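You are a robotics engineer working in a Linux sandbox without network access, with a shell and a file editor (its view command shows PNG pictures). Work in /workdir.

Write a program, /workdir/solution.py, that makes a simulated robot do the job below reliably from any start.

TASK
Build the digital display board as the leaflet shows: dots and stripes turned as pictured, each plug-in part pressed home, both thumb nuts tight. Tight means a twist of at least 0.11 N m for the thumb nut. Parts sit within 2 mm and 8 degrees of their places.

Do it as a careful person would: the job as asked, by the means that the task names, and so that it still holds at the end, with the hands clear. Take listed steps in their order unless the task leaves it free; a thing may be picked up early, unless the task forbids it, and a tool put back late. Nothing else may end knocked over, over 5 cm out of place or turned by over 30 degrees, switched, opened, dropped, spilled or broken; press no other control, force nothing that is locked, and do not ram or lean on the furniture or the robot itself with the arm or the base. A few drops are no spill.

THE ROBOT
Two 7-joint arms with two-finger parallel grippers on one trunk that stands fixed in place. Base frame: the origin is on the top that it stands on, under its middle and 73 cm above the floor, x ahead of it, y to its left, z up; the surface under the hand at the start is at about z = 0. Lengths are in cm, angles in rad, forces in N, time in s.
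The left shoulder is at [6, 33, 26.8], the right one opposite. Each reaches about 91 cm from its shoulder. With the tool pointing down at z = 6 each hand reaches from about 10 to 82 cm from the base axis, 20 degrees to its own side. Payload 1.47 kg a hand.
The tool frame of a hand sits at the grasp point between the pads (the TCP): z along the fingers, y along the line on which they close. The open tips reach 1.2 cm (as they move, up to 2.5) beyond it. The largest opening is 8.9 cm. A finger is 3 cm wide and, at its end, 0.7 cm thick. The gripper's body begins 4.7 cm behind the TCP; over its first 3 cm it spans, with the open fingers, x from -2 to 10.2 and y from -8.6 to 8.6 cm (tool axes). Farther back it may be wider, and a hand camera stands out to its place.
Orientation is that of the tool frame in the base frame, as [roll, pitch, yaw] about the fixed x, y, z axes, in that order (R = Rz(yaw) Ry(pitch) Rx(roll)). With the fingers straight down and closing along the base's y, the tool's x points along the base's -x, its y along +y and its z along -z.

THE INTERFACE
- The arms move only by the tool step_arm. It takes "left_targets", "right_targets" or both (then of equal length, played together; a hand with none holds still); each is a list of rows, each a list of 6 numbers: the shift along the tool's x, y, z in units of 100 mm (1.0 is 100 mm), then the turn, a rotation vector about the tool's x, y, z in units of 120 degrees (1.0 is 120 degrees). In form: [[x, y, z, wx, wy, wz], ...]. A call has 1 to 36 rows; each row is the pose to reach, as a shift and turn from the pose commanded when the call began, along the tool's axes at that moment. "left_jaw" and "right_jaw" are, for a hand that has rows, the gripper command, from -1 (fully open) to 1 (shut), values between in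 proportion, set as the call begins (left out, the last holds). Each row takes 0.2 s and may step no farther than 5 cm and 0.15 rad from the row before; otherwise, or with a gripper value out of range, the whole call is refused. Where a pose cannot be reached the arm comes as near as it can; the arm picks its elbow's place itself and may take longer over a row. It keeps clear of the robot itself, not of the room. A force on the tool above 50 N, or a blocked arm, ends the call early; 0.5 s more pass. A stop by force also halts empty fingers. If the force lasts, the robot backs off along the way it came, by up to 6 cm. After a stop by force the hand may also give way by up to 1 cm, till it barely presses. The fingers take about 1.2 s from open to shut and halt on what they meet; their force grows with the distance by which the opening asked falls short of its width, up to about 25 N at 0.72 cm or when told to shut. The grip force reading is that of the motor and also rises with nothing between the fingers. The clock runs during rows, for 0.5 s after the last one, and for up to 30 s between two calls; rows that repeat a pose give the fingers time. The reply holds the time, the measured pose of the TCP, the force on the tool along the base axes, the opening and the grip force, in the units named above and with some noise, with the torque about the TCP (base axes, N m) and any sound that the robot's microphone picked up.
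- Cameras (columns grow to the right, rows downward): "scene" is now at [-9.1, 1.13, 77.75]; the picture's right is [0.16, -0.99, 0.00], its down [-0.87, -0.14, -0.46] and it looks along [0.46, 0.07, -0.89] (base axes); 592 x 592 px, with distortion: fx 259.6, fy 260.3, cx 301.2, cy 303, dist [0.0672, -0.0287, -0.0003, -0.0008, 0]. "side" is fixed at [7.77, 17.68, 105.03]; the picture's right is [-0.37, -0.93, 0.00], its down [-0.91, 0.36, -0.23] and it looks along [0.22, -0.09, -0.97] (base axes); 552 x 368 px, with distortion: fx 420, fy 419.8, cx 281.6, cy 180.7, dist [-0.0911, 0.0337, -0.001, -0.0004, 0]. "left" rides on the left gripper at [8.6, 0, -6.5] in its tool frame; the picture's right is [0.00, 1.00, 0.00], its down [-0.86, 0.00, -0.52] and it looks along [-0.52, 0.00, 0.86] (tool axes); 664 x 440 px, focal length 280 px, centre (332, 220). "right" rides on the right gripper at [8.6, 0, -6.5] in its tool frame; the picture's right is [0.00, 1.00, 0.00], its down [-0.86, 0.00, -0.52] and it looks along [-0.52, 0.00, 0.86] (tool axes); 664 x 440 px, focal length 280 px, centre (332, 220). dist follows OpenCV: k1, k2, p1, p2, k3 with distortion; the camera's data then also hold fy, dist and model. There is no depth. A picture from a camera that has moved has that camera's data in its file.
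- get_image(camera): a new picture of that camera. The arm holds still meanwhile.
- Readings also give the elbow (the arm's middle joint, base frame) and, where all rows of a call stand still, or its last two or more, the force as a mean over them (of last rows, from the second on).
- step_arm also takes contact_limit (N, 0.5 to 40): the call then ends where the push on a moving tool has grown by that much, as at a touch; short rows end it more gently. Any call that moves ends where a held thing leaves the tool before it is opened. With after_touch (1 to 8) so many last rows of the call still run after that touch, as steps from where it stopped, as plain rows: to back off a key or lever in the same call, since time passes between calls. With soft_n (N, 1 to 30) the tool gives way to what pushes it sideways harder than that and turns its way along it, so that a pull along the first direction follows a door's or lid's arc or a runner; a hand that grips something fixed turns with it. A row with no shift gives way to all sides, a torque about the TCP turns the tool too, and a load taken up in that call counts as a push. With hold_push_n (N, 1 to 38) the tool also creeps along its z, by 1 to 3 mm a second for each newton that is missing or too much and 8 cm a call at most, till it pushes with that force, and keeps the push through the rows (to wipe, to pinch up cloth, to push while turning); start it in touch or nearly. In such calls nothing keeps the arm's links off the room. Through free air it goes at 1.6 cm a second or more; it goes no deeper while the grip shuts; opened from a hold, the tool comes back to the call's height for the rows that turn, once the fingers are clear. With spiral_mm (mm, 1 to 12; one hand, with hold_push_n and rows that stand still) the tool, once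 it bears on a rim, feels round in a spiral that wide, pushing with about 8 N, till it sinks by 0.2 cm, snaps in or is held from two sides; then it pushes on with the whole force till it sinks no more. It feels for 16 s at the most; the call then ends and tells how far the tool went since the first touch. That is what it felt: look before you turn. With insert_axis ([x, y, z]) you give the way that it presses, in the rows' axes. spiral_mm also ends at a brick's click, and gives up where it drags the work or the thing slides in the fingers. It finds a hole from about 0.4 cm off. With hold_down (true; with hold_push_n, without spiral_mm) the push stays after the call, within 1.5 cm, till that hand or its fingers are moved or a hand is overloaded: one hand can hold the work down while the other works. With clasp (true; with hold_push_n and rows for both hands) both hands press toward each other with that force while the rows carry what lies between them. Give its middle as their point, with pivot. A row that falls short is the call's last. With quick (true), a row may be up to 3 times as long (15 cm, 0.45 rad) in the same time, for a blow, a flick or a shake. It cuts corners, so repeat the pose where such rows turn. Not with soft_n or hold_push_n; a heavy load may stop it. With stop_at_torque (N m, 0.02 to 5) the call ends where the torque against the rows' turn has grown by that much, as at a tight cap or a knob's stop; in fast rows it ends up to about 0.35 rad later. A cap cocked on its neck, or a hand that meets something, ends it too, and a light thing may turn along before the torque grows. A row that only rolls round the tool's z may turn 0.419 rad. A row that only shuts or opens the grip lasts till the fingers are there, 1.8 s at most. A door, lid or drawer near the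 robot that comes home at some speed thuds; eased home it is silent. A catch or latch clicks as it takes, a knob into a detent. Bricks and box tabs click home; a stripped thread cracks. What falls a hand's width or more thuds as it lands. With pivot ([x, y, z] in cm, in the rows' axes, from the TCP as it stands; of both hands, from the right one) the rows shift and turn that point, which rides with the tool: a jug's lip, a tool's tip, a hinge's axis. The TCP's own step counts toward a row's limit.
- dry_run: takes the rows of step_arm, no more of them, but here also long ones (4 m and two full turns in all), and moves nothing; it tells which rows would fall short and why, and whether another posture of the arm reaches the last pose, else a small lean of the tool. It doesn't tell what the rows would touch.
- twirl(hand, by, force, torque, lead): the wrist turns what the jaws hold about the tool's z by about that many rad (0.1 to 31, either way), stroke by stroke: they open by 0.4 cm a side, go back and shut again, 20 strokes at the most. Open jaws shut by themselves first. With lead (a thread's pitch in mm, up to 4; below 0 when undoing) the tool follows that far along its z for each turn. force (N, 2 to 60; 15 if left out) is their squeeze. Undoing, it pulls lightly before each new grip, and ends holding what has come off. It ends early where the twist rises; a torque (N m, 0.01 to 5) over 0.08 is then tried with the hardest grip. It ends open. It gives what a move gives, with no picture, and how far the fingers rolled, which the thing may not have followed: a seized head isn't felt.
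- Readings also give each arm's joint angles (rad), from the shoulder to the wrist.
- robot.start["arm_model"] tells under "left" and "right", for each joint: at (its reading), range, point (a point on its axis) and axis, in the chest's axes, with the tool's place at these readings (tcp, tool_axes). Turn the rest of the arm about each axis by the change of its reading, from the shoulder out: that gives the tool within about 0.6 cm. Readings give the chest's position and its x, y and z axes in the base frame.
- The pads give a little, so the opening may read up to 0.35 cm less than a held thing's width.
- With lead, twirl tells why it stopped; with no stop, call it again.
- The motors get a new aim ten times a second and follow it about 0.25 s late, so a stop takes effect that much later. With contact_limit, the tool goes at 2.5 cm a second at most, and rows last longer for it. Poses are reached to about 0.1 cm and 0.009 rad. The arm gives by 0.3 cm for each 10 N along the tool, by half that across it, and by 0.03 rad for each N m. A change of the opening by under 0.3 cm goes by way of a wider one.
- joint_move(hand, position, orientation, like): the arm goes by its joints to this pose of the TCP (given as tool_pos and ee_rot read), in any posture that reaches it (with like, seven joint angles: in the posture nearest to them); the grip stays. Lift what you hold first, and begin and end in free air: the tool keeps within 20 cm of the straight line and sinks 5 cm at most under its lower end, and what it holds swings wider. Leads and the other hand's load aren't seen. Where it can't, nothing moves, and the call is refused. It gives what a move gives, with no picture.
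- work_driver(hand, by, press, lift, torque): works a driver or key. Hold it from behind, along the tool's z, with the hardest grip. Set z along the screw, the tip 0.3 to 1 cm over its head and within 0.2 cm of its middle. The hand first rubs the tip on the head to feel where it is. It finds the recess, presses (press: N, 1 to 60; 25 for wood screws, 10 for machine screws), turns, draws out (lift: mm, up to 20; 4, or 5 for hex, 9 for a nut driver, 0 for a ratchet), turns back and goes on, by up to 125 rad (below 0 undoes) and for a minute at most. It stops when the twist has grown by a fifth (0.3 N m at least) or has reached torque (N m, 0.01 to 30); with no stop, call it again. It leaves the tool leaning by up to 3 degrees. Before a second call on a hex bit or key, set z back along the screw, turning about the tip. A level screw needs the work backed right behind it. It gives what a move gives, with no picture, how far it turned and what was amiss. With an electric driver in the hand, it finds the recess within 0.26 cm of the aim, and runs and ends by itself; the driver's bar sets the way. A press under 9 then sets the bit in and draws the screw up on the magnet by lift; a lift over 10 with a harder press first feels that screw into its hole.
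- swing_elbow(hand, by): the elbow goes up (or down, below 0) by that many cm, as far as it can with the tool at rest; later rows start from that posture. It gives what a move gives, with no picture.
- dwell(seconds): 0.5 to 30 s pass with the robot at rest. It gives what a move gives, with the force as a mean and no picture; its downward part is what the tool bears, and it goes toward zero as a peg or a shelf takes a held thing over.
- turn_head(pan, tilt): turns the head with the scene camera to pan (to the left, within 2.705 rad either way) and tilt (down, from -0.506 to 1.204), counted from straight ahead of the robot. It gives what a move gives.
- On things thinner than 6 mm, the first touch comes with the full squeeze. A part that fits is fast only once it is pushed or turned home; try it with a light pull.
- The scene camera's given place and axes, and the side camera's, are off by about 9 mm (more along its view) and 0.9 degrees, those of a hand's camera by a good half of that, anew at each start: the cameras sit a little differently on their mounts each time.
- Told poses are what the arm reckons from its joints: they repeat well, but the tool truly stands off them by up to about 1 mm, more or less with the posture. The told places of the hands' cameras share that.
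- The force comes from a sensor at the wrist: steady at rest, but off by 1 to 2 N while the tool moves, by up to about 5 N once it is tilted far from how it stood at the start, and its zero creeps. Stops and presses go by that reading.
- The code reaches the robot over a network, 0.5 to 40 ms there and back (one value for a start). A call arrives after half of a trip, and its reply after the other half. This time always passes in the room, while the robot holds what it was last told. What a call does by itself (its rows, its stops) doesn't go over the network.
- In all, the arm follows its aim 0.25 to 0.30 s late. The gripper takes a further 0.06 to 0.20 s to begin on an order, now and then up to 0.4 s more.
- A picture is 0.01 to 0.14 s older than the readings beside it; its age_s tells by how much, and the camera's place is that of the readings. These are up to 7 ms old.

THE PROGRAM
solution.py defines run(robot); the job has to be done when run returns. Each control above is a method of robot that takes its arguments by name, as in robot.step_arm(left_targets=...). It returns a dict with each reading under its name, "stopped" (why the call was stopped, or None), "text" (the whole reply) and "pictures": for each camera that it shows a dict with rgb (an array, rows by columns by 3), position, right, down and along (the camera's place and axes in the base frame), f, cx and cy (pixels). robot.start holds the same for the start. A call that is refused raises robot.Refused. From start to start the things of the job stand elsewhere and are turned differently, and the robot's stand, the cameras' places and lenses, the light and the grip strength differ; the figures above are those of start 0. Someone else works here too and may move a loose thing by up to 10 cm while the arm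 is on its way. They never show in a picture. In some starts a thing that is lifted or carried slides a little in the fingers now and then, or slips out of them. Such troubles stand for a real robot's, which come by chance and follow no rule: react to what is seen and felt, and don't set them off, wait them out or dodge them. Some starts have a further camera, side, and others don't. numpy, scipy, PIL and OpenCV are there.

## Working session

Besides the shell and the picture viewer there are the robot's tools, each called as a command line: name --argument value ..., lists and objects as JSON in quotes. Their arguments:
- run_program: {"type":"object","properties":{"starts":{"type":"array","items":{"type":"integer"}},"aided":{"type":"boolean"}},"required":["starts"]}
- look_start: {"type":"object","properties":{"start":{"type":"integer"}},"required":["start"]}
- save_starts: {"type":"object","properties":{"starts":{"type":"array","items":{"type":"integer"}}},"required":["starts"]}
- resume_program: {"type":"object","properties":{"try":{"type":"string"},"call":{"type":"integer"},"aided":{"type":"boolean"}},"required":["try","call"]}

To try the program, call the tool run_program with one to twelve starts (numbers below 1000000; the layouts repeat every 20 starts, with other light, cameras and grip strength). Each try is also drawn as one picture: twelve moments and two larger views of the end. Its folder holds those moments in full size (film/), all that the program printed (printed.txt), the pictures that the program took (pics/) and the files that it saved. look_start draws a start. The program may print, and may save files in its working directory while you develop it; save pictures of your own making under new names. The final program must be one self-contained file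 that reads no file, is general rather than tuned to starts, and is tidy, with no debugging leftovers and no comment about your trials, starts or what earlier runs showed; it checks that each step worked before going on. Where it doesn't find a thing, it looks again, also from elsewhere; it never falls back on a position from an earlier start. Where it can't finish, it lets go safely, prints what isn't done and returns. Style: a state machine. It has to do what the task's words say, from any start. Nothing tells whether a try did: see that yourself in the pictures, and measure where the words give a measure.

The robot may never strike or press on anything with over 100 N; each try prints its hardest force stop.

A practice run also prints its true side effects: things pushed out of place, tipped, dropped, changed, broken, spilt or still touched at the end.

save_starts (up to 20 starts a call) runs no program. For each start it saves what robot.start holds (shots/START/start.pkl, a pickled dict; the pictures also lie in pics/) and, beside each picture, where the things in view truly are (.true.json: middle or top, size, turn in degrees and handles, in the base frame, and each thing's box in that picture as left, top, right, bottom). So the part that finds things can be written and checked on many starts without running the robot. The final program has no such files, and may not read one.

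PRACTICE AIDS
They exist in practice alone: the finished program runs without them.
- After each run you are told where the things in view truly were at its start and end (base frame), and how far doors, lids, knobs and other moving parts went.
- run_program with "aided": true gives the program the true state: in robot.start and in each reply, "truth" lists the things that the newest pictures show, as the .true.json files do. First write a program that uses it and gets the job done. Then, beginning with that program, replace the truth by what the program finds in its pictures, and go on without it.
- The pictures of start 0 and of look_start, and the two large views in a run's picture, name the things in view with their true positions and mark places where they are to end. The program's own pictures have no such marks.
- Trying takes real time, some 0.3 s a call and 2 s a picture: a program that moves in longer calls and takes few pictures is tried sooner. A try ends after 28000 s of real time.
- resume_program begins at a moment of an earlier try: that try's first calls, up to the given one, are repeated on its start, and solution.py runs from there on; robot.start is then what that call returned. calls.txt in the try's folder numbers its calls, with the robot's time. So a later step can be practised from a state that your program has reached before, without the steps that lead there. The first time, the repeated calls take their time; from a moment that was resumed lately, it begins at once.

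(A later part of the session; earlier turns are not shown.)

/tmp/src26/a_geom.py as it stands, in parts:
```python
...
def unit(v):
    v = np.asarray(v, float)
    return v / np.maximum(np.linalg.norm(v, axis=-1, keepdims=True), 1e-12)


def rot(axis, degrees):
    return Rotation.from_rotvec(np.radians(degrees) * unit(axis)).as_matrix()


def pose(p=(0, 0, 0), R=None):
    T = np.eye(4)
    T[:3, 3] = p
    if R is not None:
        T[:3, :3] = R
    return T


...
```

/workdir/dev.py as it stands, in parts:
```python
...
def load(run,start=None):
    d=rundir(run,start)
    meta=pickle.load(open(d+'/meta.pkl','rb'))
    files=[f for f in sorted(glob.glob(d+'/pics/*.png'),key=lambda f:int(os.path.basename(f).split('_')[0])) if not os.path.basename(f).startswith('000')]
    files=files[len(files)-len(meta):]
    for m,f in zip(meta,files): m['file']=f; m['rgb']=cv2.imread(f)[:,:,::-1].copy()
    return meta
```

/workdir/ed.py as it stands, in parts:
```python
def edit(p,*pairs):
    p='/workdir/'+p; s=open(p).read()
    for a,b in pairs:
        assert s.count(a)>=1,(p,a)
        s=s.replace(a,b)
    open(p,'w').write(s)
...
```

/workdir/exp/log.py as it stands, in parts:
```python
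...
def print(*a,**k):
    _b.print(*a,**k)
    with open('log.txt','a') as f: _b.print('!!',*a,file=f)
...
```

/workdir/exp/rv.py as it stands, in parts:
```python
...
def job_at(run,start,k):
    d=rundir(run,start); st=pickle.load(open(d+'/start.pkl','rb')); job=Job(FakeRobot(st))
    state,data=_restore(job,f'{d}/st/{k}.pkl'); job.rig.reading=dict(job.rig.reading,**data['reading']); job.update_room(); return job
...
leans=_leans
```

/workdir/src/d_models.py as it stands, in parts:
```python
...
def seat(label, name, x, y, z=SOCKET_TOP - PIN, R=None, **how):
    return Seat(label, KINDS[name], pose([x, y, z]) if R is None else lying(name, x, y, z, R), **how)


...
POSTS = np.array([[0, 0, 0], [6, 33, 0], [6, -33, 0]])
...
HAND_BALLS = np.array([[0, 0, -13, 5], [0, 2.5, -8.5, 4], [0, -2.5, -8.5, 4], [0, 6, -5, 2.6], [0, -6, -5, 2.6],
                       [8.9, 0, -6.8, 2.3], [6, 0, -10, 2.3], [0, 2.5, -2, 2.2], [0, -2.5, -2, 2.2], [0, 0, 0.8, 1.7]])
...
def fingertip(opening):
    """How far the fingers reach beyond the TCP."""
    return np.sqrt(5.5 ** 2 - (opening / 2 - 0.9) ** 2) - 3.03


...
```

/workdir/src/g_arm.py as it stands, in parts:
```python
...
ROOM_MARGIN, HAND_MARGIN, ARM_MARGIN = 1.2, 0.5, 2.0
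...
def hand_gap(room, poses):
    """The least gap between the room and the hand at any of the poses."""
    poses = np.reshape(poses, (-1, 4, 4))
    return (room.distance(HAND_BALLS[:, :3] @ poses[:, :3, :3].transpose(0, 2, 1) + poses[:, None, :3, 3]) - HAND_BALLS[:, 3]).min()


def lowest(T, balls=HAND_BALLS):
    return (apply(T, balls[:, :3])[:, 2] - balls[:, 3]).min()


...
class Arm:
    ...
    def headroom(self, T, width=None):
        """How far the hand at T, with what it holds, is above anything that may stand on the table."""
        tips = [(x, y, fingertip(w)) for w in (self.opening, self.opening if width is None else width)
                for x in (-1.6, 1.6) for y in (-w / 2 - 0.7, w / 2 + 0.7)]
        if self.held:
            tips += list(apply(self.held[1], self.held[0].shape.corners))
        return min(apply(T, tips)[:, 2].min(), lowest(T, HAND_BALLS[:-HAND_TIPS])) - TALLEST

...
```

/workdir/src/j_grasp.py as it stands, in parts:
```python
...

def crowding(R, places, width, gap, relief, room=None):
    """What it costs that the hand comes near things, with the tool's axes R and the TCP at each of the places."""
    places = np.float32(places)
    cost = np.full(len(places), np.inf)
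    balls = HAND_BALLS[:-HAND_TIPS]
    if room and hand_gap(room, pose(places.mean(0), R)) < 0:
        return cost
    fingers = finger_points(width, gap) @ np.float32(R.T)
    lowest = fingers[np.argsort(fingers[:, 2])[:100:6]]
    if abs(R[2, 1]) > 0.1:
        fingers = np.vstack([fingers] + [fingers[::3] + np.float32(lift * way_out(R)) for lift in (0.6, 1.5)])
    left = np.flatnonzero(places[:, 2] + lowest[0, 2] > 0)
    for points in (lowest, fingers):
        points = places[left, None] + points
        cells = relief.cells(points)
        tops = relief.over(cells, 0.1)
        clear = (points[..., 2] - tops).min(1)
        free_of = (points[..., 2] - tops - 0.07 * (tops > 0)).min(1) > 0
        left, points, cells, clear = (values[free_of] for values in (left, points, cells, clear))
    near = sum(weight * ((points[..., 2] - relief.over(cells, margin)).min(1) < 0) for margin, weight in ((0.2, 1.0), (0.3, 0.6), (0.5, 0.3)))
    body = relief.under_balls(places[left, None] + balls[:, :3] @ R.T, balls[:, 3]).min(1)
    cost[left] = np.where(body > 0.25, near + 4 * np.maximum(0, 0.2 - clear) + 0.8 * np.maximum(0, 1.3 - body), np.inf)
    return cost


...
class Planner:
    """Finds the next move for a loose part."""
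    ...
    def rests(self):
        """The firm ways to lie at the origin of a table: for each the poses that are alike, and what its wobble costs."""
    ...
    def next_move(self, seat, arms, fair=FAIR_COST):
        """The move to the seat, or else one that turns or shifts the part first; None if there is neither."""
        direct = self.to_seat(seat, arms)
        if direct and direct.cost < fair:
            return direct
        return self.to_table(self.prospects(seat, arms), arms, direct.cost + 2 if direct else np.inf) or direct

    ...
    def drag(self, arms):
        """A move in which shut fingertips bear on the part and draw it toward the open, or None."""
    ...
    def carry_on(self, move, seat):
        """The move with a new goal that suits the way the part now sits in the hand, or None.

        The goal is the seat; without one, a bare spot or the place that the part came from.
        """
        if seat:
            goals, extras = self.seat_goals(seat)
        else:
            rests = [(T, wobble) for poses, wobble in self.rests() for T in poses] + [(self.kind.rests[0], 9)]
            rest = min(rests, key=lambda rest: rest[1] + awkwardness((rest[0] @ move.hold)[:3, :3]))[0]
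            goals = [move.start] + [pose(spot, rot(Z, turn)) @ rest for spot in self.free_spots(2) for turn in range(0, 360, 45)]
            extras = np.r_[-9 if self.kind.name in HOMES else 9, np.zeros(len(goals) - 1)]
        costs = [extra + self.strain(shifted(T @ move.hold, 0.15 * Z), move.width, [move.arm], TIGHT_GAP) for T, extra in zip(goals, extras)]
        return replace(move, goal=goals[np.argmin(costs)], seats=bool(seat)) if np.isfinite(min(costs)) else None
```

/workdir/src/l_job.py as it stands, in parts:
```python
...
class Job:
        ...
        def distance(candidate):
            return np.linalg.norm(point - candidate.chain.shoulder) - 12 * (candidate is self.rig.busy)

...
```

```bash
cd /workdir && cat src/d_models.py && cat exp/log.py exp/selfcol.py && cat exp/rv.py
```

```text
# ----------------------------------------------------------------------------
# The kit, the fixtures and the hand
# ----------------------------------------------------------------------------

PIN = 0.55
PCB_TOP, SOCKET_TOP, TIGHT_NUT = 1.6, 2.2, 3.55
STUDS = {"left": -7.9, "right": 7.9}
FULL_OPENING = 8.89


@dataclass(eq=False)
class Kind:
    """A sort of part. Its frame stands at its foot; a round body has its axis along z."""

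    name: str
    size: tuple
    solids: list
    pins: list = ()
    round: bool = False
    spins: int = 1
    flips: bool = False
    striped: bool = False
    dotted: bool = False  # its last solid is a dot that tells which way round it is

    def __post_init__(self):
        self.middle = np.array([0, 0, PIN * bool(self.pins) + self.size[2] / 2])
        self.half = np.array(self.size) / 2
        self.body = Shape(self.solids)
        self.shape = Shape(self.solids + list(self.pins))
        flips = [np.eye(3), rot(X, 180)][:1 + self.flips]
        self.same = [self.turned(rot(Z, 360 * i / self.spins) @ R) for i in range(self.spins) for R in flips]
        self.rests, self.firmness = self._rests()

    def turned(self, R):
        return pose(self.middle) @ pose(R=R) @ pose(-self.middle)

    def _rests(self):
        """The poses in which the part lies on a level surface with its middle above the origin, and how firmly."""
        rests, firmness = [], []
        corners = self.shape.corners - self.middle
        for facet in ConvexHull(corners).equations:
            up, height = -facet[:3], -facet[3]
            R = Rotation.align_vectors([Z], [up])[0].as_matrix()
            feet = (corners[corners @ up < 0.02 - height] @ R[:2].T).astype(np.float32)
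            margin = cv2.pointPolygonTest(cv2.convexHull(feet), (0, 0), True)
            if self.round and abs(up[2]) < 0.05:
                up, R, margin = Y, rot(X, 90), 0.3 * self.size[2]
            known = any(up @ (rest @ T)[2, :3] > 0.99 for rest in rests for T in self.same)
            if height < 2 and (margin > 0.145 * height or up[2] > 0.999) and not known:
                rests.append(pose(height * Z, R) @ pose(-self.middle))
                firmness.append(margin / height)
        return rests, firmness


def block(length, width, height, paint, top=None, x=0, y=0, z=0, **flags):
    return prism(oblong(x, y, length, width), z, z + height, paint, top, **flags)


def disc(diameter, height, paint, top=None, bottom=None, x=0, y=0, z=0, n=24):
    return prism(circle(x, y, diameter / 2, n), z, z + height, paint, top, bottom)


def dot(x, y, diameter, z, paint):
    return mark(circle(x, y, diameter / 2, 12), z, paint)


def combs(length, apart):
    return [block(length, 0.08, PIN, "pins", y=y, thin=True) for y in (-apart / 2, apart / 2)]


def legs(span, count=2):
    return [block(0.1, 0.1, PIN, "wire", x=x) for x in np.linspace(-span / 2, span / 2, count)]


def digit():
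    top = PIN + 0.85
    bars = [oblong(0.11 * y - 0.065, y, 1.0, 0.26) for y in (-1.19, 0, 1.19)]
    bars += [[(x + 0.11 * b + a, b) for a, b in oblong(0, y, 0.26, 0.95)] for x in (-0.63, 0.52) for y in (-0.6, 0.6)]
    marks = [mark(bar, top, "white") for bar in bars] + [dot(0.9, -1.24, 0.36, top, "red")]
    return Kind("digit", (2.5, 3.4, 0.85), [block(2.5, 3.4, 0.85, "grey", "face", z=PIN), *marks], combs(1.2, 2.54), dotted=True)


def colon():
    marks = [dot(0, y, 0.38, PIN + 0.85, "white") for y in (-0.6, 0.6)]
    return Kind("colon", (1.0, 3.4, 0.85), [block(1.0, 3.4, 0.85, "grey", "black", z=PIN), *marks], combs(0.45, 2.54), spins=2)


def chip(name, length, width, spot, text, rows):
    marks = [mark(oblong(0.2, 0, text, 0.33), PIN + 0.45, "text"), dot(*spot, 0.3, PIN + 0.45, "white")]
    return Kind(name, (length, width, 0.45), [block(length, width, 0.45, "black", z=PIN), *marks], combs(length - 0.35, rows), dotted=True)


def capacitor(name, diameter, height, paint, apart):
    sleeve = ["stripe" if abs(i - 9) <= 1 else paint for i in range(20)]
    marks = [dot(0, 0, 0.8 * diameter, PIN + height, "lid"), mark(oblong(-0.45 * diameter, 0, 0.1 * diameter, 0.42 * diameter), PIN + height, "stripe")]
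    return Kind(name, (diameter, diameter, height), [disc(diameter, height, sleeve, z=PIN, n=20), *marks], legs(apart), round=True, striped=True)


def ring(name, diameter, height, paint, top, hole, flips):
    mouth = dot(0, 0, hole, height, "hole")
    solids = [disc(diameter, height, paint, top, top), mouth, mouth.moved(pose(height * Z, rot(X, 180)))]
    return Kind(name, (diameter, diameter, height), solids, round=True, spins=24, flips=flips)


def cap(paint):
    solids = [disc(1.28, 0.92, paint), dot(0, 0, 0.45, 0, "hole").moved(pose(R=rot(X, 180)))]
    return Kind(f"{paint} cap", (1.28, 1.28, 0.92), solids, round=True, spins=24)


def pane():
    outline = [(i * x, j * y) for i, j in ((1, 1), (-1, 1), (-1, -1), (1, -1)) for x, y in ((8.8, 1.85), (8.55, 2.1))[::i * j]]
    holes = [dot(x, 0, 0.48, 0.25, "hole") for x in (-7.9, 7.9)]
    return Kind("pane", (17.6, 4.2, 0.25), [prism(outline, 0, 0.25, "glass"), *holes], spins=2)


KINDS = {kind.name: kind for kind in [
    digit(), colon(), pane(), cap("red"), cap("yellow"),
    chip("long chip", 3.55, 1.5, (-1.37, -0.51), 1.5, 1.2),
    chip("short chip", 2.0, 1.0, (-0.58, -0.29), 1.0, 0.76),
    capacitor("blue capacitor", 1.3, 2.15, "blue", 0.5),
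    capacitor("brown capacitor", 1.0, 1.55, "brown", 0.35),
    Kind("relay", (1.9, 1.5, 1.45), [block(1.9, 1.5, 1.45, "orange", z=PIN)], combs(1.25, 1.0), spins=2),
    Kind("buzzer", (1.6, 1.6, 0.95), [disc(1.6, 0.95, "black", z=PIN), dot(0, 0, 0.26, PIN + 0.95, "pit")], legs(0.7, 3),
         round=True, spins=2),
    Kind("fuse", (0.62, 0.62, 3.2), [disc(0.62, 0.6, "metal", n=12), disc(0.58, 2.0, "white", z=0.6, n=12),
                                     disc(0.62, 0.6, "metal", z=2.6, n=12)], round=True, spins=24, flips=True),
    Kind("cell", (2.0, 2.0, 0.32), [disc(2.0, 0.32, "metal", "mirror", "mirror")], round=True, spins=24, flips=True),
    ring("spacer", 1.1, 1.7, "nylon", "white", 0.5, flips=True),
    ring("nut", 1.8, 0.72, "knurl", "brass", 0.44, flips=False),  # its faces look alike, but only one takes the thread
]}


@dataclass(eq=False)
class Seat:
    """Where a part belongs in the board's frame: x runs to the right and y to the back."""

    label: str
    kind: Kind
    place: np.ndarray
    entry: float = PIN  # how far above its place the part first meets the board
    push: float = 14.0  # the force that sends it home, N
    snaps: bool = True
    drop: float = 0.0  # how far above its place it may be let go


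def lying(name, x, y, z, R):
    """The pose of a part on its side, from its middle."""
    return pose([x, y, z], R) @ pose(-KINDS[name].middle)


def seat(label, name, x, y, z=SOCKET_TOP - PIN, R=None, **how):
    return Seat(label, KINDS[name], pose([x, y, z]) if R is None else lying(name, x, y, z, R), **how)


SEATS = [
    *[seat(f"digit {i + 1}", "digit", x, 3.3) for i, x in enumerate((-5.1, -2.2, 2.2, 5.1))],
    seat("colon", "colon", 0, 3.3),
    seat("long chip", "long chip", -5.2, -1.2), seat("short chip", "short chip", -0.4, -1.2),
    seat("brown capacitor", "brown capacitor", 6.8, -1.2), seat("blue capacitor", "blue capacitor", 3.4, -1.2),
    seat("buzzer", "buzzer", -3.4, -4.3), seat("relay", "relay", -6.8, -4.3),
    seat("fuse", "fuse", 0.1, -4.3, 2.4, rot(Y, 90) @ rot(Z, 90), entry=0.5),
    seat("cell", "cell", 3.5, -4.3, 2.6, rot(X, 90), entry=0.9, push=4, snaps=False, drop=0.5),
    *[seat(f"{paint} cap", f"{paint} cap", x, -4.3, 2.05, entry=0.45, push=17) for paint, x in (("red", 6.1), ("yellow", 8.3))],
    *[seat(f"{side} spacer", "spacer", x, 3.3, PCB_TOP, entry=2.95, push=4, snaps=False, drop=1.0) for side, x in STUDS.items()],
    seat("pane", "pane", 0, 3.3, 3.3, entry=1.25, push=4, snaps=False),
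    *[seat(f"{side} nut", "nut", x, 3.3, 3.9, entry=0.65, push=4, snaps=False) for side, x in STUDS.items()],
]

# Where the rack keeps parts, in its own frame.
HOMES = {"pane": pose([0, 4.2, 2]), "fuse": lying("fuse", 0.45, -4.8, 2, rot(Y, 90) @ rot(Z, 90)), "cell": lying("cell", 5.4, -4.8, 2, rot(X, 90))}


def socket(x, y, length, width, slot, apart, foot=PCB_TOP, paint="black"):
    slots = [mark(oblong(x, y + dy, slot, 0.16), foot + 0.6, "pit") for dy in {-apart / 2, apart / 2}]
    return [block(length, width, 0.6, paint, x=x, y=y, z=foot), *slots]


def board_shape():
    solids = [block(23.35, 13.1, 0.5, "navy", y=0.15)]
    for i in (-1, 1):
        for j in (-1, 1):
            solids += [block(0.5, 1.7, 1.22, "navy", x=9.8 * i, y=0.15 + 5.7 * j, z=0.5),
                       block(1.2, 0.5, 1.22, "navy", x=8.95 * i, y=0.15 + 6.3 * j, z=0.5)]
        solids += [dot(10.8 * i, 0.15, 0.8, 0.5, "metal"), disc(0.36, 2.95, "metal", x=7.9 * i, y=3.3, z=PCB_TOP, n=8),
                   block(0.5, 0.9, 0.9, "metal", x=0.1 + i, y=-4.3, z=PCB_TOP, thin=True),
                   block(0.1, 0.6, 1.0, "metal", x=0.1 + 1.73 * i, y=-4.3, z=PCB_TOP, thin=True),
                   block(1.2, 1.2, 0.43, "black", x=7.2 + 1.1 * i, y=-4.3, z=PCB_TOP),
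                   disc(0.4, 0.47, "metal", x=7.2 + 1.1 * i, y=-4.3, z=2.03, n=8)]
    solids += [block(19, 12, 0.16, "green", y=0.15, z=PCB_TOP - 0.16), block(2.6, 0.9, 0.9, "black", x=3.5, y=-4.3, z=PCB_TOP)]
    for row in [(x, 3.3, 2.3, 3.2, 1.32, 2.54) for x in (-5.1, -2.2, 2.2, 5.1)] + [
            (0, 3.3, 1.0, 3.2, 0.56, 2.54), (-5.2, -1.2, 3.8, 1.8, 3.35, 1.2), (-0.4, -1.2, 2.2, 1.3, 1.75, 0.76),
            (3.4, -1.2, 1.3, 0.9, 0.65, 0), (6.8, -1.2, 1.1, 0.9, 0.49, 0), (-6.8, -4.3, 2.1, 1.7, 1.35, 1.0),
            (-3.4, -4.3, 1.5, 1.0, 0.9, 0)]:
        solids += socket(*row)
    return Shape(solids, 0.25)


def foam_shape():
    solids = [block(18, 13.6, 1.0, "pink")]
    for row in [(x, 4.0, 2.5, 3.4, 1.35, 2.54) for x in (-6.6, -2.2, 2.2, 6.6)] + [
            (-7.0, -2.6, 1.2, 3.4, 0.6, 2.54), (-2.0, -0.4, 4.0, 2.0, 3.4, 1.2), (2.8, -0.4, 1.5, 1.1, 0.7, 0),
            (6.8, -0.4, 1.3, 1.1, 0.55, 0), (-2.0, -4.4, 2.4, 1.5, 1.8, 0.76), (2.8, -4.4, 2.3, 1.9, 1.4, 1.0),
            (6.8, -4.4, 1.7, 1.2, 0.95, 0)]:
        solids += socket(*row, foot=1.0, paint="pink")
    return Shape(solids, 0.3)


def rack_shape():
    solids = [block(19, 13.6, 1.0, "pine"), block(2.9, 1.1, 0.8, "pine", x=5.4, y=-4.8, z=1)]
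    for i in (-1, 1):
        solids += [block(0.75, 3.2, 1.0, "pine", x=5.5 * i, y=4.2, z=1), block(0.35, 1.25, 0.9, "pine", x=0.45 + i, y=-4.8, z=1),
                   disc(0.3, 0.8, "pine", x=-5.4 + 1.8 * i, y=-0.6, z=1, n=6)]
    return Shape(solids, 0.3)


BOARD, FOAM, RACK = board_shape(), foam_shape(), rack_shape()
LEAFLET = Shape([prism([(0, 0), (22, 0), (22, 34), (20, 34)], -21, 21, "print").moved(pose(R=rot(X, 90)))], 0.5)
FULL_RACK = Shape(RACK.solids + [KINDS["pane"].solids[0].moved(HOMES["pane"])], 0.3)


# The camera mast and the columns of the arms.
POSTS = np.array([[0, 0, 0], [6, 33, 0], [6, -33, 0]])
STAND = Shape([disc(9.9, 5.5, "black", n=16), disc(7, 9, "black", n=12), block(20, 5.3, 2.6, "black", x=-2.7, z=8.1),
               disc(4, 75, "black", n=8).moved(pose([-0.5, 0, 10], rot(Y, -9))),
               *[disc(width, height, "paper", x=x, y=y, n=16) for x, y, _ in POSTS[1:] for width, height in ((9.6, 20), (12.8, 1.2))]], 0.3)


def room_shape(board, leaflets):
    """What the arms keep clear of, from the board's place and the poses that the leaflet may have."""
    walls = [block(400, 100, 280, "paper", y=board[1] + 61.5 + 50, z=-80), block(100, 400, 280, "paper", x=board[0] + 39 + 50, z=-80)]
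    columns = [disc(14.8, 20, "paper", x=x, y=y, n=16) for x, y, _ in POSTS[1:]]  # the robot keeps this far from itself
    return Shape(walls + columns + STAND.solids[:4] + [solid.moved(T) for T in leaflets for solid in LEAFLET.solids])


# Spheres round the hand in the tool frame (x, y, z, radius); the last HAND_TIPS are the fingers.
HAND_BALLS = np.array([[0, 0, -13, 5], [0, 2.5, -8.5, 4], [0, -2.5, -8.5, 4], [0, 6, -5, 2.6], [0, -6, -5, 2.6],
                       [8.9, 0, -6.8, 2.3], [6, 0, -10, 2.3], [0, 2.5, -2, 2.2], [0, -2.5, -2, 2.2], [0, 0, 0.8, 1.7]])
HAND_TIPS = 3


def fingertip(opening):
    """How far the fingers reach beyond the TCP."""
    return np.sqrt(5.5 ** 2 - (opening / 2 - 0.9) ** 2) - 3.03


def finger_solids(opening):
    """The plate, the rib and the links of both fingers, in the tool frame."""
    y, z = 0.51 * opening - 0.014, fingertip(opening)

    def rib(half, outline):
        return prism(outline, -half, half, "black").moved(pose(R=np.array([Y, Z, X]).T))

    plate = [(-1.6, z - 4.1), (-1.6, z - 0.23), (-1.37, z), (1.37, z), (1.6, z - 0.23), (1.6, z - 4.1)]
    finger = [prism(plate, -y - 0.62, -y, "black").moved(pose(R=rot(X, 90))),
              rib(0.8, oblong(y + 0.96, z - 2.4, 0.69, 2.48)),
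              rib(2.3, [(y + 0.1, z - 4.4), (y + 0.7, z - 3.9), (y + 1.5, z - 4.2), (y + 1.6, z - 5.0), (2.7, -7.5), (0.3, -7.5)]),
              rib(1.1, [(y, z - 3.4), (y + 1.5, z - 3.4), (0.6 * y + 4.5, -5.5), (0.6 * y + 0.7, -5.5)])]
    return finger + [solid.moved(pose(R=rot(Z, 180))) for solid in finger]

import pickle as _pickle, time as _time, io as _io, os as _os, traceback as _tb, builtins as _b
_LOG=[None]
def note(*a):
    with open('log.txt','a') as f: _b.print('  .',*a,file=f)
def print(*a,**k):
    _b.print(*a,**k)
    with open('log.txt','a') as f: _b.print('!!',*a,file=f)
_SHORT={'digit module':'digit','colon module':'colon','orange relay':'relay','buzzer module':'buzzer','white fuse':'fuse','coin cell':'cell','white spacer':'spacer','red window pane':'pane'}
class Logged:
    """dev only: logs every call, keeps the data of every picture"""
    def __init__(s,robot):
        s._r=robot; s.start=dict(robot.start)
        if 'arm_model' not in s.start:
            s.start['arm_model']=_pickle.load(open('/workdir/shots/0/start.pkl','rb'))['arm_model']
        s.start['pictures']=dict(s.start.get('pictures') or {})
        for k in ('left','right'):
            if k not in s.start['pictures']: s.start['pictures'][k]=robot.get_image(camera=k)['pictures'][k]
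        _pickle.dump({k:v for k,v in s.start.items()},open('start.pkl','wb'))
        s.Refused=robot.Refused; s.meta=[]; s.last=robot.start; s.tag=''; s.n=0; s.job=None; s.err=''
    def say(s,*a):
        with open('log.txt','a') as f: _b.print(*a,file=f)
    def __getattr__(s,name):
        def f(**kw):
            try: r=getattr(s._r,name)(**kw)
            except s.Refused as e:
                s.say('   REFUSED',name,e,*([s.last[kw['hand']+'_joint angles'],np.round(kw['like'],2).tolist(),np.round(kw['position'],1).tolist()] if 'like' in kw else [])); raise
            s.n+=1
            if name=='get_image':
                c=kw['camera']; p=dict(r['pictures'][c]); p.pop('rgb'); L=s.last; a=s.job and s.job.rig.arms.get(c)
                s.meta.append(dict(p,cam=c,tag=s.tag,call=s.n,T={k:pose(L[k+'_tool_pos'],Rotation.from_euler('xyz',L[k+'_ee_rot']).as_matrix()) for k in ('left','right')},w={k:L[k+'_opening'] for k in ('left','right')},q={k:L[k+'_joint angles'] for k in ('left','right')},truth=r.get('truth'),
                    held=a and a.held and (a.held[0].name,a.held[1]),other_held=a and a.other.held and (a.other.held[0].name,a.other.held[1]),state=s.state))
                _pickle.dump(s.meta,open('meta.pkl','wb')); s.say(f'   #{s.n} pic {len(s.meta)-1} {c}',s.err)
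            elif 't' in r:
                s.last=r; h=kw.get('hand') or ('left' if 'left_targets' in kw else 'right' if 'right_targets' in kw else s.__dict__.get('h','right')); s.h=h
                extra=[l for l in r['text'].split('\n') if not l.startswith(('t:','left_','right_','chest','head','left joints','right joints','hardest'))]
                o=' '.join(f"{k.split('_')[-1][:3]}={round(v,2) if isinstance(v,float) else v}" for k,v in kw.items() if not k.endswith('targets') and k not in ('hand','position','orientation','like'))
                if 'like' in kw: o+=f"dq={np.abs(np.array(kw['like'])-r[h+'_joint angles']).max():.2f}"
                st=(r['stopped'] or '').replace('; the commanded pose is now the measured one','').replace(f' ({h} hand)','').replace('stopped in ','').split('; the comm')[0].replace('the force on the tool changed by as much as was asked','touch')
                s.say(f"   #{s.n} {r['t']:.0f} {name[:2]} {h[0]}{len(kw.get(h+'_targets',[]))} {o} p={r[h+'_tool_pos']} F={r[h+'_ft_force']} w={r[h+'_opening']}".replace(', ',','),st,' | '.join(x for x in extra if x!=r['stopped'] and not x.startswith('stopped')))
            return r
        return f
def _named():
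    d={'BOARD':BOARD,'FOAM':FOAM,'RACK':RACK,'LEAFLET':LEAFLET,'BARE':BARE}
    d.update({'K'+k:v for k,v in KINDS.items()}); d.update({'S'+x.label:x for x in SEATS}); return d
def _save(job,state,f):
    """the job's state as plain data"""
    t=job.table; names={id(v):k for k,v in _named().items()}
    P=lambda p:(p.kind.name,p.pose,p.leaning,p.score,p.match,p.share,p.inspected)
    m=job.move
    _pickle.dump(dict(state=state.name,fix={names[id(k)]:v for k,v in t.fixtures.items()},loose=[P(p) for p in t.loose],seated={k.label:v for k,v in t.seated.items()},
        cam={a.name:(a.camera.error,a.camera.casts,a.camera.told_mount,a.aim,a.held and (a.held[0].name,a.held[1]),a.held_width,a.parked,a.out) for a in job.arms},busy=job.rig.busy.name,seat=job.seat and job.seat.label,
        part=job.part and P(job.part),part_i=t.loose.index(job.part) if job.part in t.loose else None,move=m and dict(vars(m),arm=m.arm.name),hints=job.hints,setbacks=job.setbacks,moves=job.moves,snapped=job.snapped,pressed=job.pressed,
        tight=[x.label for x in job.tight],reading={k:v for k,v in job.rig.reading.items() if k not in ('pictures','truth')}),open(f,'wb'))
def _restore(job,f):
    d=_pickle.load(open(f,'rb')); N=_named(); t=job.table=Table(d['fix']['BOARD']); t.fixtures={N[k]:v for k,v in d['fix'].items()}
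    P=lambda p:Part(KINDS[p[0]],*p[1:])
    t.loose=[P(p) for p in d['loose']]; t.seated={N['S'+k]:v for k,v in d['seated'].items()}
    for a in job.arms:
        a.camera.error,a.camera.casts,a.camera.told_mount,a.aim,h,a.held_width,a.parked,a.out=(*d['cam'][a.name],a.name==d['busy'])[:8]; a.held=h and (KINDS[h[0]],h[1]); job.board_views[a]=[]
    job.rig.busy=job.rig.arms[d['busy']]; job.seat=d['seat'] and N['S'+d['seat']]
    job.part=t.loose[d['part_i']] if d['part_i'] is not None else d['part'] and P(d['part'])
    job.move=d['move'] and Move(**dict(d['move'],arm=job.rig.arms[d['move']['arm']]))
    job.hints,job.setbacks,job.moves,job.snapped=d['hints'],d['setbacks'],d['moves'],d['snapped']; job.pressed=d.get('pressed',False); job.tight={N['S'+k] for k in d['tight']}
    job.update_room(); return State[d['state']],d
def _leans(T): R=T[:3,:3]; return f'{heading(R[:,0]):.0f}/{np.degrees(np.arctan2(R[2,0],-R[2,2])):.0f}/{np.degrees(np.arcsin(R[2,1])):.0f}'
_look=Arm.look
def _noted_look(a):
    d=difference(a.pose,a.aim); a.rig.robot.err=f'e={d[:3].round(2)} {(1000*d[3:]).round().astype(int)}'; return _look(a)
Arm.look=_noted_look
RESUME=None
def run(robot):
    cv2.setNumThreads(1); _os.makedirs('st',exist_ok=True)
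    rb=Logged(robot); job=rb.job=Job(rb); state=State.FIND_BOARD; k=0; cpu={}
    stop=None
    if RESUME:
        def off(x): r=_pickle.load(open(x[0],'rb'))['reading']; return sum(np.abs(np.array(r[k+'_tool_pos'])-robot.start[k+'_tool_pos']).sum() for k in ('left','right'))+abs(r['t']-robot.start['t'])/100
        f,stop=min(RESUME,key=off); state,_=_restore(job,f)
    while state is not State.DONE:
        rb.state=k; rb.tag=f"{state.name} {job.seat.label if job.seat else ''}"; m=job.move
        if job.table and len(job.board_views)==2: _save(job,state,f'st/{k}.pkl')
        rb.say(f'[{k}] call {rb.n} {rb.tag}',f'{m.arm.name} cost {m.cost:.1f} w {m.width:.1f} gap {m.gap} {_leans(m.start@m.hold)} > {_leans(m.goal@m.hold)} seats={m.seats} at {m.start[:3,3].round(1)}' if state is State.PICK else '')
        t=_time.process_time(); name=state.name
        try: state=job.step(state)
        except Exception:
            print('CRASH in',rb.tag,_tb.format_exc()[-700:]); break
        cpu[name]=cpu.get(name,0)+_time.process_time()-t; k+=1
        if stop and state is State.CHOOSE and any(x.label==stop for x in job.table.seated): break
    rb.say('cpu',{k:round(v) for k,v in cpu.items()})
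    _b.print('t',rb.last['t'],'pics',len(rb.meta),'cpu',round(sum(cpu.values())),'MB',__import__('resource').getrusage(0).ru_maxrss//1024)
def run(robot):
    cv2.setNumThreads(1)
    rb=Logged(robot); job=rb.job=Job(rb); rb.state=0
    job.on_find_board(); rng=np.random.default_rng(int(abs(robot.start['right_tool_pos'][0])*100)); out=[]
    job.park(job.rig.arms['left']); arm=job.use(job.rig.arms['right']); c=arm.chain; home=None
    t0=_time.time()
    for it in range(400):
        if len(out)>=70: break
        d=rng.uniform(-170,120); r=rot(Z,d)@X; lean=rng.choice([rng.uniform(-38,-30),rng.uniform(55,68)])
        side=d+(180 if lean>0 else 0)+rng.uniform(-35,35)
        T=pose(POSTS[2]+5*r+rng.uniform(0,1)**1.5*11*Z+(3.2 if lean<0 else 2.7)*Z,downward(side,lean)); A=shifted(T,15*r); 
        try:
            arm.travel(shifted(A,4*Z),[A],width=rng.choice([0,2.0]))
            arm.follow(through([arm.aim,A]))
            q0=arm.joints
            st=arm.follow(through([A,T],0.6),contact_limit=8,rest=1)
            txt=job.rig.reading['text']
            out.append(dict(q=arm.joints,q0=q0,T=arm.pose,A=A,goal=T,w=arm.opening,st=st,txt=[l for l in txt.split('\n') if 'reach' in l],d=d,side=side,lean=lean))
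            arm.aim=arm.pose; arm.follow(through([arm.aim,A,shifted(A,4*Z)],2))
        except (Trouble,rb.Refused) as e:
            arm.aim=arm.pose; arm.unreached=[]
        _pickle.dump(out,open('col.pkl','wb'))
    _b.print(len(out),it)
"""dev: rebuild views and job state of a logged run"""
from data import *
exec(open('/workdir/exp/log.py').read().split('RESUME=None')[0].split('_look=Arm.look')[0].replace('def print(','def _p(').replace('def note(','def _n('))
def note(*a): print('  .',*a)
class FakeRobot:
    Refused=type('Refused',(Exception,),{})
    def __init__(s,st): s.start=st
def job_at(run,start,k):
    d=rundir(run,start); st=pickle.load(open(d+'/start.pkl','rb')); job=Job(FakeRobot(st))
    state,data=_restore(job,f'{d}/st/{k}.pkl'); job.rig.reading=dict(job.rig.reading,**data['reading']); job.update_room(); return job
_M={}
def metas(run,start):
    if (run,start) not in _M:
        d=rundir(run,start); meta=pickle.load(open(d+'/meta.pkl','rb'))
        files=[f for f in sorted(glob.glob(d+'/pics/*.png'),key=lambda f:int(os.path.basename(f).split('_')[0])) if not os.path.basename(f).startswith('000')]
        for m,f in zip(meta,files[len(files)-len(meta):]): m['file']=f
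        _M[run,start]=meta
    return _M[run,start]
def view_at(run,start,i,job=None):
    m=dict(metas(run,start)[i]); m['rgb']=cv2.imread(m['file'])[:,:,::-1].copy()
    job=job or job_at(run,start,max(m["state"],3 if os.path.exists(rundir(run,start)+"/st/3.pkl") else 0)); R=dict(job.rig.reading); keep=job.rig.reading; job.rig.reading=R
    for k in ('left','right'): R[k+'_joint angles']=m['q'][k]
    a=job.rig.arms[m['cam']]; v=View(m,a.camera,m['T'][m['cam']],m['w'][m['cam']],a.balls_in_sight(),m['held'] and (KINDS[m['held'][0]],m['held'][1])); v.m=m
    job.rig.reading=keep
    return job,v
import lib; lib.note=note
def _leans(T): R=T[:3,:3]; return f'{heading(R[:,0]):.0f}/{np.degrees(np.arctan2(R[2,0],-R[2,2])):.0f}/{np.degrees(np.arcsin(R[2,1])):.0f}'
leans=_leans
```

```bash
cd /workdir && ls runs | tail -30; ls runs | grep start87; cat exp/col.py | head -40; cat exp/colfit4.py
```

```text
029_start70
029_start73
029_start74
029_start75
029_start77
029_start79
030_start0
031_start74
032_start140
032_start81
032_start83
032_start87
032_start88
032_start89
032_start91
032_start92
032_start93
032_start96
032_start97
032_start98
033_start0
033_start11
033_start2
033_start5
034_start87
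035_start96
036_start93
037_start0
037_start11
037_start20
032_start87
034_start87
from rv import *
import re,collections
st=pickle.load(open('runs/033_start0/start.pkl','rb')); job=Job(FakeRobot(st)); arm=job.rig.arms['right']; c=arm.chain
D=[x for s in (0,2,5,11) for x in pickle.load(open(f'runs/033_start{s}/col.pkl','rb'))]
why=lambda x:(re.search(r'\(row \d+: ([^;]*);',x['txt'][0])[1] if x['txt'] else (x['st'] or 'ok')[:20])
B=[x for x in D if 'body' in why(x)]
def parts(q):
    cen,rad=arm.spheres(q); cen=cen[0]; n=len(rad); h=n-len(HAND_BALLS)
    col=np.hypot(np.maximum(np.linalg.norm(cen[:,:2]-POSTS[2,:2],axis=1),0),np.maximum(0,cen[:,2]-20))-rad
    own=np.linalg.norm(cen[h-4:,None]-cen[None,:5],axis=-1)-rad[h-4:,None]-rad[:5]
    return col[h:],own,cen,rad
if __name__=='__main__':
  print(collections.Counter(map(why,D)))
  for x in B[::4]:
    col,own,cen,rad=parts(x['q']); i,j=np.unravel_index(own.argmin(),own.shape)
    tip=apply(x['T'],[0,0,fingertip(x['w'])])
    print(f"d{x['d']:.0f} s{wrap(x['side']-x['d'],180):.0f} l{x['lean']:.0f} w{x['w']:.0f} tip r{np.linalg.norm(tip[:2]-POSTS[2,:2]):.1f} z{tip[2]:.1f} col {col.min():.1f}@{col.argmin()} own {own.min():.1f}@{i},{j} q4 {x['q'][3]:.1f} q6 {x['q'][5]:.1f}")
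from col import *
from scipy.optimize import least_squares
D2=[x for s in (0,11,20) for x in pickle.load(open(f'runs/037_start{s}/col.pkl','rb'))]
B=B+[x for x in D2 if 'body' in why(x)]
Qb=np.array([x['q'] for x in B]); cb,rad=arm.spheres(Qb); h=len(rad)-len(HAND_BALLS)
own=(np.linalg.norm(cb[:,h-3,None]-cb[:,:2],axis=-1)-rad[:2]-rad[h-3]).min(1)
cam=np.linalg.norm(np.array([apply(x['T'],[9.9,0,-9])[:2] for x in B])-POSTS[2,:2],axis=1)
ok=(own>1.5)&(cam>9.5); X_=[x for x,o in zip(B,ok) if o]; T=np.array([x['T'] for x in X_]); W=np.array([x['w'] for x in X_])
P=np.array([np.einsum('nab,nb->na',T[:,:3,:3],np.c_[np.full(len(W),sx*1.4),sy*(W/2+.6),fingertip(W)-0.1])+T[:,:3,3] for sx in (1,-1) for sy in (1,-1)])
r=np.linalg.norm(P[...,:2]-POSTS[2,:2],axis=-1); k=r.argmin(0); P=P[k,np.arange(len(k))]; r=r.min(0); az=np.degrees(np.arctan2(P[:,1]+33,P[:,0]-6))
print(len(r)); print('z  ',*[f'{a:5d}' for a in range(-180,130,30)])
for z0,z1 in ((0,1.5),(1.5,2.5),(2.5,3.5),(3.5,4.5),(4.5,6),(6,8),(8,10),(10,12),(12,15)):
    print(f'{z0:4}',*[(f'{r[s].mean():5.1f}' if s.any() else '    .') for a in range(-180,130,30) for s in [(P[:,2]>=z0)&(P[:,2]<z1)&(az>=a)&(az<a+30)]])
```

```bash
cd /workdir && grep -n "would meet\|^\[.*PICK\|^\[.*DRAG\|!!" runs/034_start87/log.txt | cut -c1-330 | head -30; grep -n "would meet" runs/032_start87/log.txt | cut -c1-330 | head; ls runs/034_start87/pics | head -20
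```

```text
11:[2] call 7 PICK short chip left cost 10.8 w 1.0 gap 0.45 -12/-30/0 > 60/-30/0 seats=False at [13.6 26.1  0. ]
15:   #11 385 st l14 lim=6 p=[14.35,25.91,7.38] F=[0.5,-0.1,-0.6] w=1.96  left hand out of reach, approached as far as the arm can: row 9 (row 9: the arm would meet the robot's body; short by 0.5 cm and 0.0 rad)
16:!! short chip: the left arm did not get through: it fell short
31:[7] call 20 PICK short chip left cost 16.6 w 1.0 gap 0.45 168/60/0 > 120/60/0 seats=False at [13.6 26.1  0. ]
36:   #25 413 st l13 lim=6 p=[14.69,25.81,7.49] F=[0.2,0.0,-0.5] w=1.88  left hand out of reach, approached as far as the arm can: row 8 (row 8: the arm would meet the robot's body; short by 0.4 cm and 0.0 rad)
37:!! short chip: the left arm did not get through: it fell short
51:[12] call 33 PICK short chip right cost 14.0 w 1.0 gap 0.45 168/60/0 > 120/60/0 seats=False at [13.6 26.1  0. ]
62:   #44 445 st r13 lim=6 p=[14.71,25.84,7.44] F=[0.4,-0.1,-0.1] w=1.93  right hand out of reach, approached as far as the arm can: row 8 (row 8: the arm would meet the robot's body; short by 0.4 cm and 0.0 rad)
63:!! short chip: the right arm did not get through: it fell short
80:!! short chip: there is no way to take hold of the part
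92:!! short chip: there is no way to take hold of the part
104:!! short chip: there is no way to take hold of the part
116:!! short chip: there is no way to take hold of the part
128:!! short chip: there is no way to take hold of the part
140:!! short chip: there is no way to take hold of the part
152:!! short chip: there is no way to take hold of the part
164:!! short chip: there is no way to take hold of the part
176:!! short chip: there is no way to take hold of the part
188:!! short chip: there is no way to take hold of the part
200:!! short chip: there is no way to take hold of the part
212:!! short chip: there is no way to take hold of the part
224:!! short chip: there is no way to take hold of the part
229:!! Not done: short chip, brown capacitor, blue capacitor, buzzer, relay, fuse, cell, red cap, yellow cap, left spacer, right spacer, pane, left nut, right nut
313:   #228 381 st l3 jaw=0.57 p=[14.38,25.92,9.71] F=[0.5,0.1,-0.6] w=1.96  left hand out of reach, approached as far as the arm can: row 2 (row 2: the arm would meet the robot's body; short by 1.9 cm and 0.0 rad)
255_left.json
255_left.png
256_right.json
256_right.png
261_left.json
261_left.png
264_left.json
264_left.png
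276_left.json
276_left.png
278_left.json
278_left.png
290_left.json
290_left.png
292_left.json
292_left.png
313_left.json
313_left.png
315_left.json
315_left.png
```

```bash
cd /workdir && ./py exp/colfit4.py; cat src/c_solid.py | sed -n 1,139p
```

```text
322
z    -180  -150  -120   -90   -60   -30     0    30    60    90   120
   0     .     .     .     .     .     .     .     .     .     .     .
 1.5   8.6   7.9   6.3   6.5   7.3   7.7   7.9   7.4   7.0     .     .
 2.5   9.0   8.3   6.9   6.9   8.0   8.6   8.4   7.8   7.6     .     .
 3.5   9.2   8.3   7.0   7.2   8.0   8.6   8.6   8.0   7.5     .     .
 4.5   9.3   8.2   7.1   7.0   8.1   8.5   8.6   8.1   7.3     .     .
   6   9.4   8.3   7.1   7.3   8.1   8.6   8.6   8.0   7.4     .     .
   8   9.3     .   7.3   7.3   7.9   8.3   8.4   7.0   6.9     .     .
  10   8.4   8.5   6.6   7.1   7.7   7.6     .   7.2   6.4   6.7     .
  12     .   6.7   6.3   6.9   7.5   7.7   8.3   6.8   6.5     .     .

# ----------------------------------------------------------------------------
# Shapes: convex solids with painted faces
# ----------------------------------------------------------------------------


@dataclass
class Solid:
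    corners: np.ndarray
    faces: list
    paints: list
    flat: bool = False
    thin: bool = False

    def __post_init__(self):
        loops = [self.corners[f] for f in self.faces]
        self.normals = unit([np.cross(p, np.roll(p, -1, 0)).sum(0) for p in loops])
        self.offsets = np.array([n @ p[0] for n, p in zip(self.normals, loops)])

    def moved(self, T):
        return Solid(apply(T, self.corners), self.faces, self.paints, self.flat, self.thin)


def prism(outline, z0, z1, paint, top=None, bottom=None, **flags):
    """A convex outline drawn up from z0 to z1; `paint` is one for all sides, or a list."""
    outline = np.array(outline, float)
    n = len(outline)
    if np.sum(outline[:, 0] * np.roll(outline[:, 1], -1) - outline[:, 1] * np.roll(outline[:, 0], -1)) < 0:
        outline = outline[::-1]
    sides = [paint] * n if isinstance(paint, str) else list(paint)
    corners = np.vstack([np.c_[outline, np.full(n, z0)], np.c_[outline, np.full(n, z1)]])
    faces = [[i, (i + 1) % n, (i + 1) % n + n, i + n] for i in range(n)] + [list(range(n, 2 * n)), list(range(n))[::-1]]
    return Solid(corners, faces, sides + [top or sides[0], bottom or sides[0]], **flags)


def oblong(x, y, length, width):
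    return [(x + i * length / 2, y + j * width / 2) for i, j in ((-1, -1), (1, -1), (1, 1), (-1, 1))]


def circle(x, y, radius, n=24):
    a = (np.arange(n) + 0.5) * 2 * np.pi / n
    return np.c_[x + radius * np.cos(a), y + radius * np.sin(a)]


def mark(outline, z, paint):
    """Print on an upward face at the height z."""
    return prism(outline, z - 0.001, z + 0.008, paint, flat=True)


class Shape:
    """Solids with sample points along their edges and over their faces."""

    def __init__(self, solids, step=0.1):
        self.solids = solids
        bodies = [s for s in solids if not s.flat]
        self.corners = np.vstack([s.corners for s in bodies])
        self.centre = (self.corners.min(0) + self.corners.max(0)) / 2
        self.radius = np.linalg.norm(self.corners - self.centre, axis=1).max()
        self.step = step
        self.plane_normals = np.vstack([s.normals for s in bodies])
        self.plane_offsets = np.concatenate([s.offsets for s in bodies])
        self.first_plane = np.cumsum([0] + [len(s.faces) for s in bodies[:-1]])
        self._edges = None
        self._skins = {}

    def distance(self, points):
        """A lower bound of the distance from points to the shape; below 0 inside it."""
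        gaps = points @ self.plane_normals.T - self.plane_offsets
        return np.maximum.reduceat(gaps, self.first_plane, axis=-1).min(-1)

    def hides(self, points, eye, grow=-0.005):
        """Which of the points the shape hides from the eye."""
        gaps = (points @ self.plane_normals.T - self.plane_offsets - grow).astype(np.float32)
        rate = (self.plane_normals @ eye - self.plane_offsets - grow).astype(np.float32) - gaps
        rate[np.abs(rate) < 1e-6] = 1e-6
        t = -gaps / rate
        enter = np.maximum.reduceat(np.where(rate < 0, t, 0), self.first_plane, axis=1)
        leave = np.minimum.reduceat(np.where(rate > 0, t, 1), self.first_plane, axis=1)
        return (np.maximum(enter, 0) < leave).any(1)

    def in_drawing_order(self, eye):
        """The solids from the bottom up, and of those on one level the far ones first."""
        return sorted(self.solids, key=lambda s: (s.flat, round(s.corners[:, 2].min(), 1), -np.linalg.norm(s.corners.mean(0) - eye)))

    @property
    def edges(self):
        """Points on the edges, with the step to the next, the normals and paints of the two faces, and which are print."""
        if self._edges is None:
            rows, paints, printed = [], [], []
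            for s in self.solids:
                if s.thin:
                    continue
                owner = {(f[i - 1], f[i]): k for k, f in enumerate(s.faces) for i in range(len(f))}
                for (i, j), a in owner.items():
                    b, along = owner[j, i], s.corners[j] - s.corners[i]
                    length = np.linalg.norm(along)
                    if i < j and length > 0.015:
                        n = max(1, round(length / self.step))
                        for t in (np.arange(n) + 0.5) / n:
                            rows.append([s.corners[i] + t * along, along / n, s.normals[a], s.normals[b]])
                            paints.append([PAINTS.index(s.paints[a]), PAINTS.index(s.paints[b])])
                            printed.append(s.flat)
            self._edges = *np.array(rows).transpose(1, 0, 2), np.array(paints), np.array(printed)
        return self._edges

    def skin(self, step):
        """Points over the outer faces, with their normals scaled by the area that they stand for, and their paints."""
        if step not in self._skins:
            points, areas, paints = [], [], []
            marks = [s for s in self.solids if s.flat]
            for s in self.solids:
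                for face, normal, paint in zip(s.faces, s.normals, s.paints):
                    if s.flat and face is not s.faces[-2]:
                        continue
                    p, area = scatter(s.corners[face], normal, step)
                    keep = self.distance(p + 0.02 * normal) > 0
                    for m in marks:
                        if m is not s:
                            keep &= ((p + 0.004 * normal) @ m.normals.T - m.offsets).max(1) > 0
                    points += list(p[keep])
                    areas += [normal * area] * keep.sum()
                    paints += [PAINTS.index(paint)] * keep.sum()
            self._skins[step] = np.array(points, np.float32), np.array(areas, np.float32), np.array(paints)
        return self._skins[step]


def scatter(loop, normal, step):
    """Points spread evenly over a convex face, and the area of each."""
    sides = np.roll(loop, -1, 0) - loop
    u = unit(sides[np.linalg.norm(sides, axis=1).argmax()])
    axes = np.array([u, np.cross(normal, u)])
    flat = (loop - loop[0]) @ axes.T
    low, span = flat.min(0), np.ptp(flat, axis=0)
    n = np.maximum(1, np.round(span / step)).astype(int)
    grid = low + (np.argwhere(np.ones(n)) + 0.5) * span / n
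    points = loop[0] + grid @ axes
    inward = np.cross(normal, sides)
    points = points[(points @ inward.T >= np.sum(inward * loop, 1)).all(1)]
    return points, np.linalg.norm(np.cross(loop, np.roll(loop, -1, 0)).sum(0)) / 2 / max(len(points), 1)
```

```bash
cd /workdir && cat > /tmp/e.py <<'EOF'
from ed import *
edit('src/j_grasp.py',
('''    if room and hand_gap(room, pose(places.mean(0), R)) < 0:
        return cost
''','''    room_gap = hand_gap(room, pose(places.mean(0), R)) if room else np.inf
    if room_gap < -1.5:
        return cost
'''),
('''    left = np.flatnonzero(places[:, 2] + lowest[0, 2] > 0)
''','''    left = np.flatnonzero(places[:, 2] + lowest[0, 2] > 0)
    if room_gap < 4:
        left = left[keeps_off(room, R, places[left], width + 2 * gap)]
'''),
('''def crowding(R,''','''def keeps_off(room, R, places, opening):
    """At which of the places the hand is clear of the room, and its fingertips of the ovals that the robot guards round its columns."""
    gaps = room.distance(places[:, None] + HAND_BALLS[:, :3] @ R.T) - HAND_BALLS[:, 3]
    tips = places[:, None] + finger_ends(opening) @ R.T
    ovals = np.linalg.norm((tips[..., None, :2] - POSTS[1:, :2] + [0.3, 0]) / [9.4, 7.7], axis=-1)
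    return (gaps.min(1) > HAND_MARGIN) & (ovals.min((1, 2)) > 1)


def crowding(R,'''),
('''for T in poses] + [(self.kind.rests[0], 9)]''','''for T in poses] + [(T, 9) for T in self.kind.rests]'''),
)
edit('src/d_models.py',
('''def finger_solids(opening):''','''def finger_ends(opening):
    """The outer corners of the fingertips, in the tool frame."""
    return np.array([(x, side * (opening / 2 + 0.65), fingertip(opening)) for x in (-1.5, 1.5) for side in (-1, 1)])


def finger_solids(opening):'''))
edit('src/g_arm.py',
('''        tips = [(x, y, fingertip(w)) for w in (self.opening, self.opening if width is None else width)
                for x in (-1.6, 1.6) for y in (-w / 2 - 0.7, w / 2 + 0.7)]
''','''        tips = [*finger_ends(self.opening), *finger_ends(self.opening if width is None else width)]
'''))
EOF
python3 /tmp/e.py 2>&1 || PYTHONPATH=. python3 /tmp/e.py; cat py; cat > exp/t.py <<'EOF'
from rv import *
import time
for run,start,k in ((34,87,1),):
    job=job_at(run,start,k); print(job.seat.label, job.part.middle.round(1))
    P0=job.part.pose.copy()
    for dx,turn in ((0,0),(-0.5,0),(-1,0),(0,30),(0,60),(0,90),(0,120),(0,150),(-1,60),(-1,120)):
        r=unit((job.part.middle-POSTS[1])*[1,1,0]); job.part.pose=P0; m=job.part.middle
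        job.part.pose=pose(m+dx*r)@pose(R=rot(Z,turn))@pose(-m)@P0
        t=time.time(); pl=Planner(job.rig,job.table,job.part); mv=pl.next_move(job.seat,job.arms)
        if mv: print(dx,turn,mv.arm.name,round(mv.cost,1),mv.width,mv.gap,leans(mv.start@mv.hold),leans(mv.goal@mv.hold),mv.seats,(mv.start@mv.hold)[:3,3].round(1),round(time.time()-t,1))
        else: print(dx,turn,'none; drag',pl.drag(job.arms) is not None,round(time.time()-t,1))
EOF
./py exp/t.py
```

```text
#!/bin/bash
cd /workdir; PYTHONPATH=/workdir:/workdir/exp:$PYTHONPATH exec python3 "$@"
short chip [13.6 26.1  0.8]
0 0 left 12.9 1.0000000000000004 0.45 -12/-22/0 180/-22/0 False [14.7 25.9  3.1] 2.3
-0.5 0 left 15.3 1.0000000000000004 0.22 -12/-22/0 180/-22/0 False [14.9 26.1  2.8] 2.3
-1 0 none; drag False 1.2
0 30 right 11.4 2.0 0.45 -72/-22/0 60/-22/0 False [13.9 25.1  2.9] 2.5
0 60 right 10.2 2.0 0.45 -42/-22/0 60/-22/0 False [14.1 25.6  2.9] 2.4
0 90 left 12.8 1.0000000000000004 0.22 78/45/0 60/45/0 False [13.3 24.6  2.9] 2.6
0 120 right 10.5 1.0000000000000004 0.45 -72/-22/0 180/-22/0 False [13.9 25.2  3. ] 1.8
0 150 right 10.1 1.0000000000000004 0.45 -42/-22/0 180/-22/0 False [14.1 25.6  2.9] 1.8
-1 60 none; drag False 1.2
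-1 120 none; drag False 1.1
```

```bash
cd /workdir && cat > exp/t.py <<'EOF'
import glob,json,numpy as np,os
rows=[]
for d in glob.glob('shots/*'):
    s=int(os.path.basename(d)); seen={}
    for f in glob.glob(d+'/**/*.true.json',recursive=True):
        j=json.load(open(f)); j=j if isinstance(j,list) else j.get('things',j)
        for t in j:
            p=t.get('middle') or t.get('top')
            if p: seen[(t['name'],round(p[0]),round(p[1]))]=p
    for k,p in seen.items():
        r=min(np.hypot(p[0]-6,p[1]-y) for y in (33,-33)); r0=np.hypot(p[0],p[1])
        if r<13 or r0<11: rows.append((s%20,s,k[0],round(r,1),round(r0,1),np.round(p,1).tolist()))
for r in sorted(rows): print(r)
EOF
./py exp/t.py
```

```text
(no output)
```

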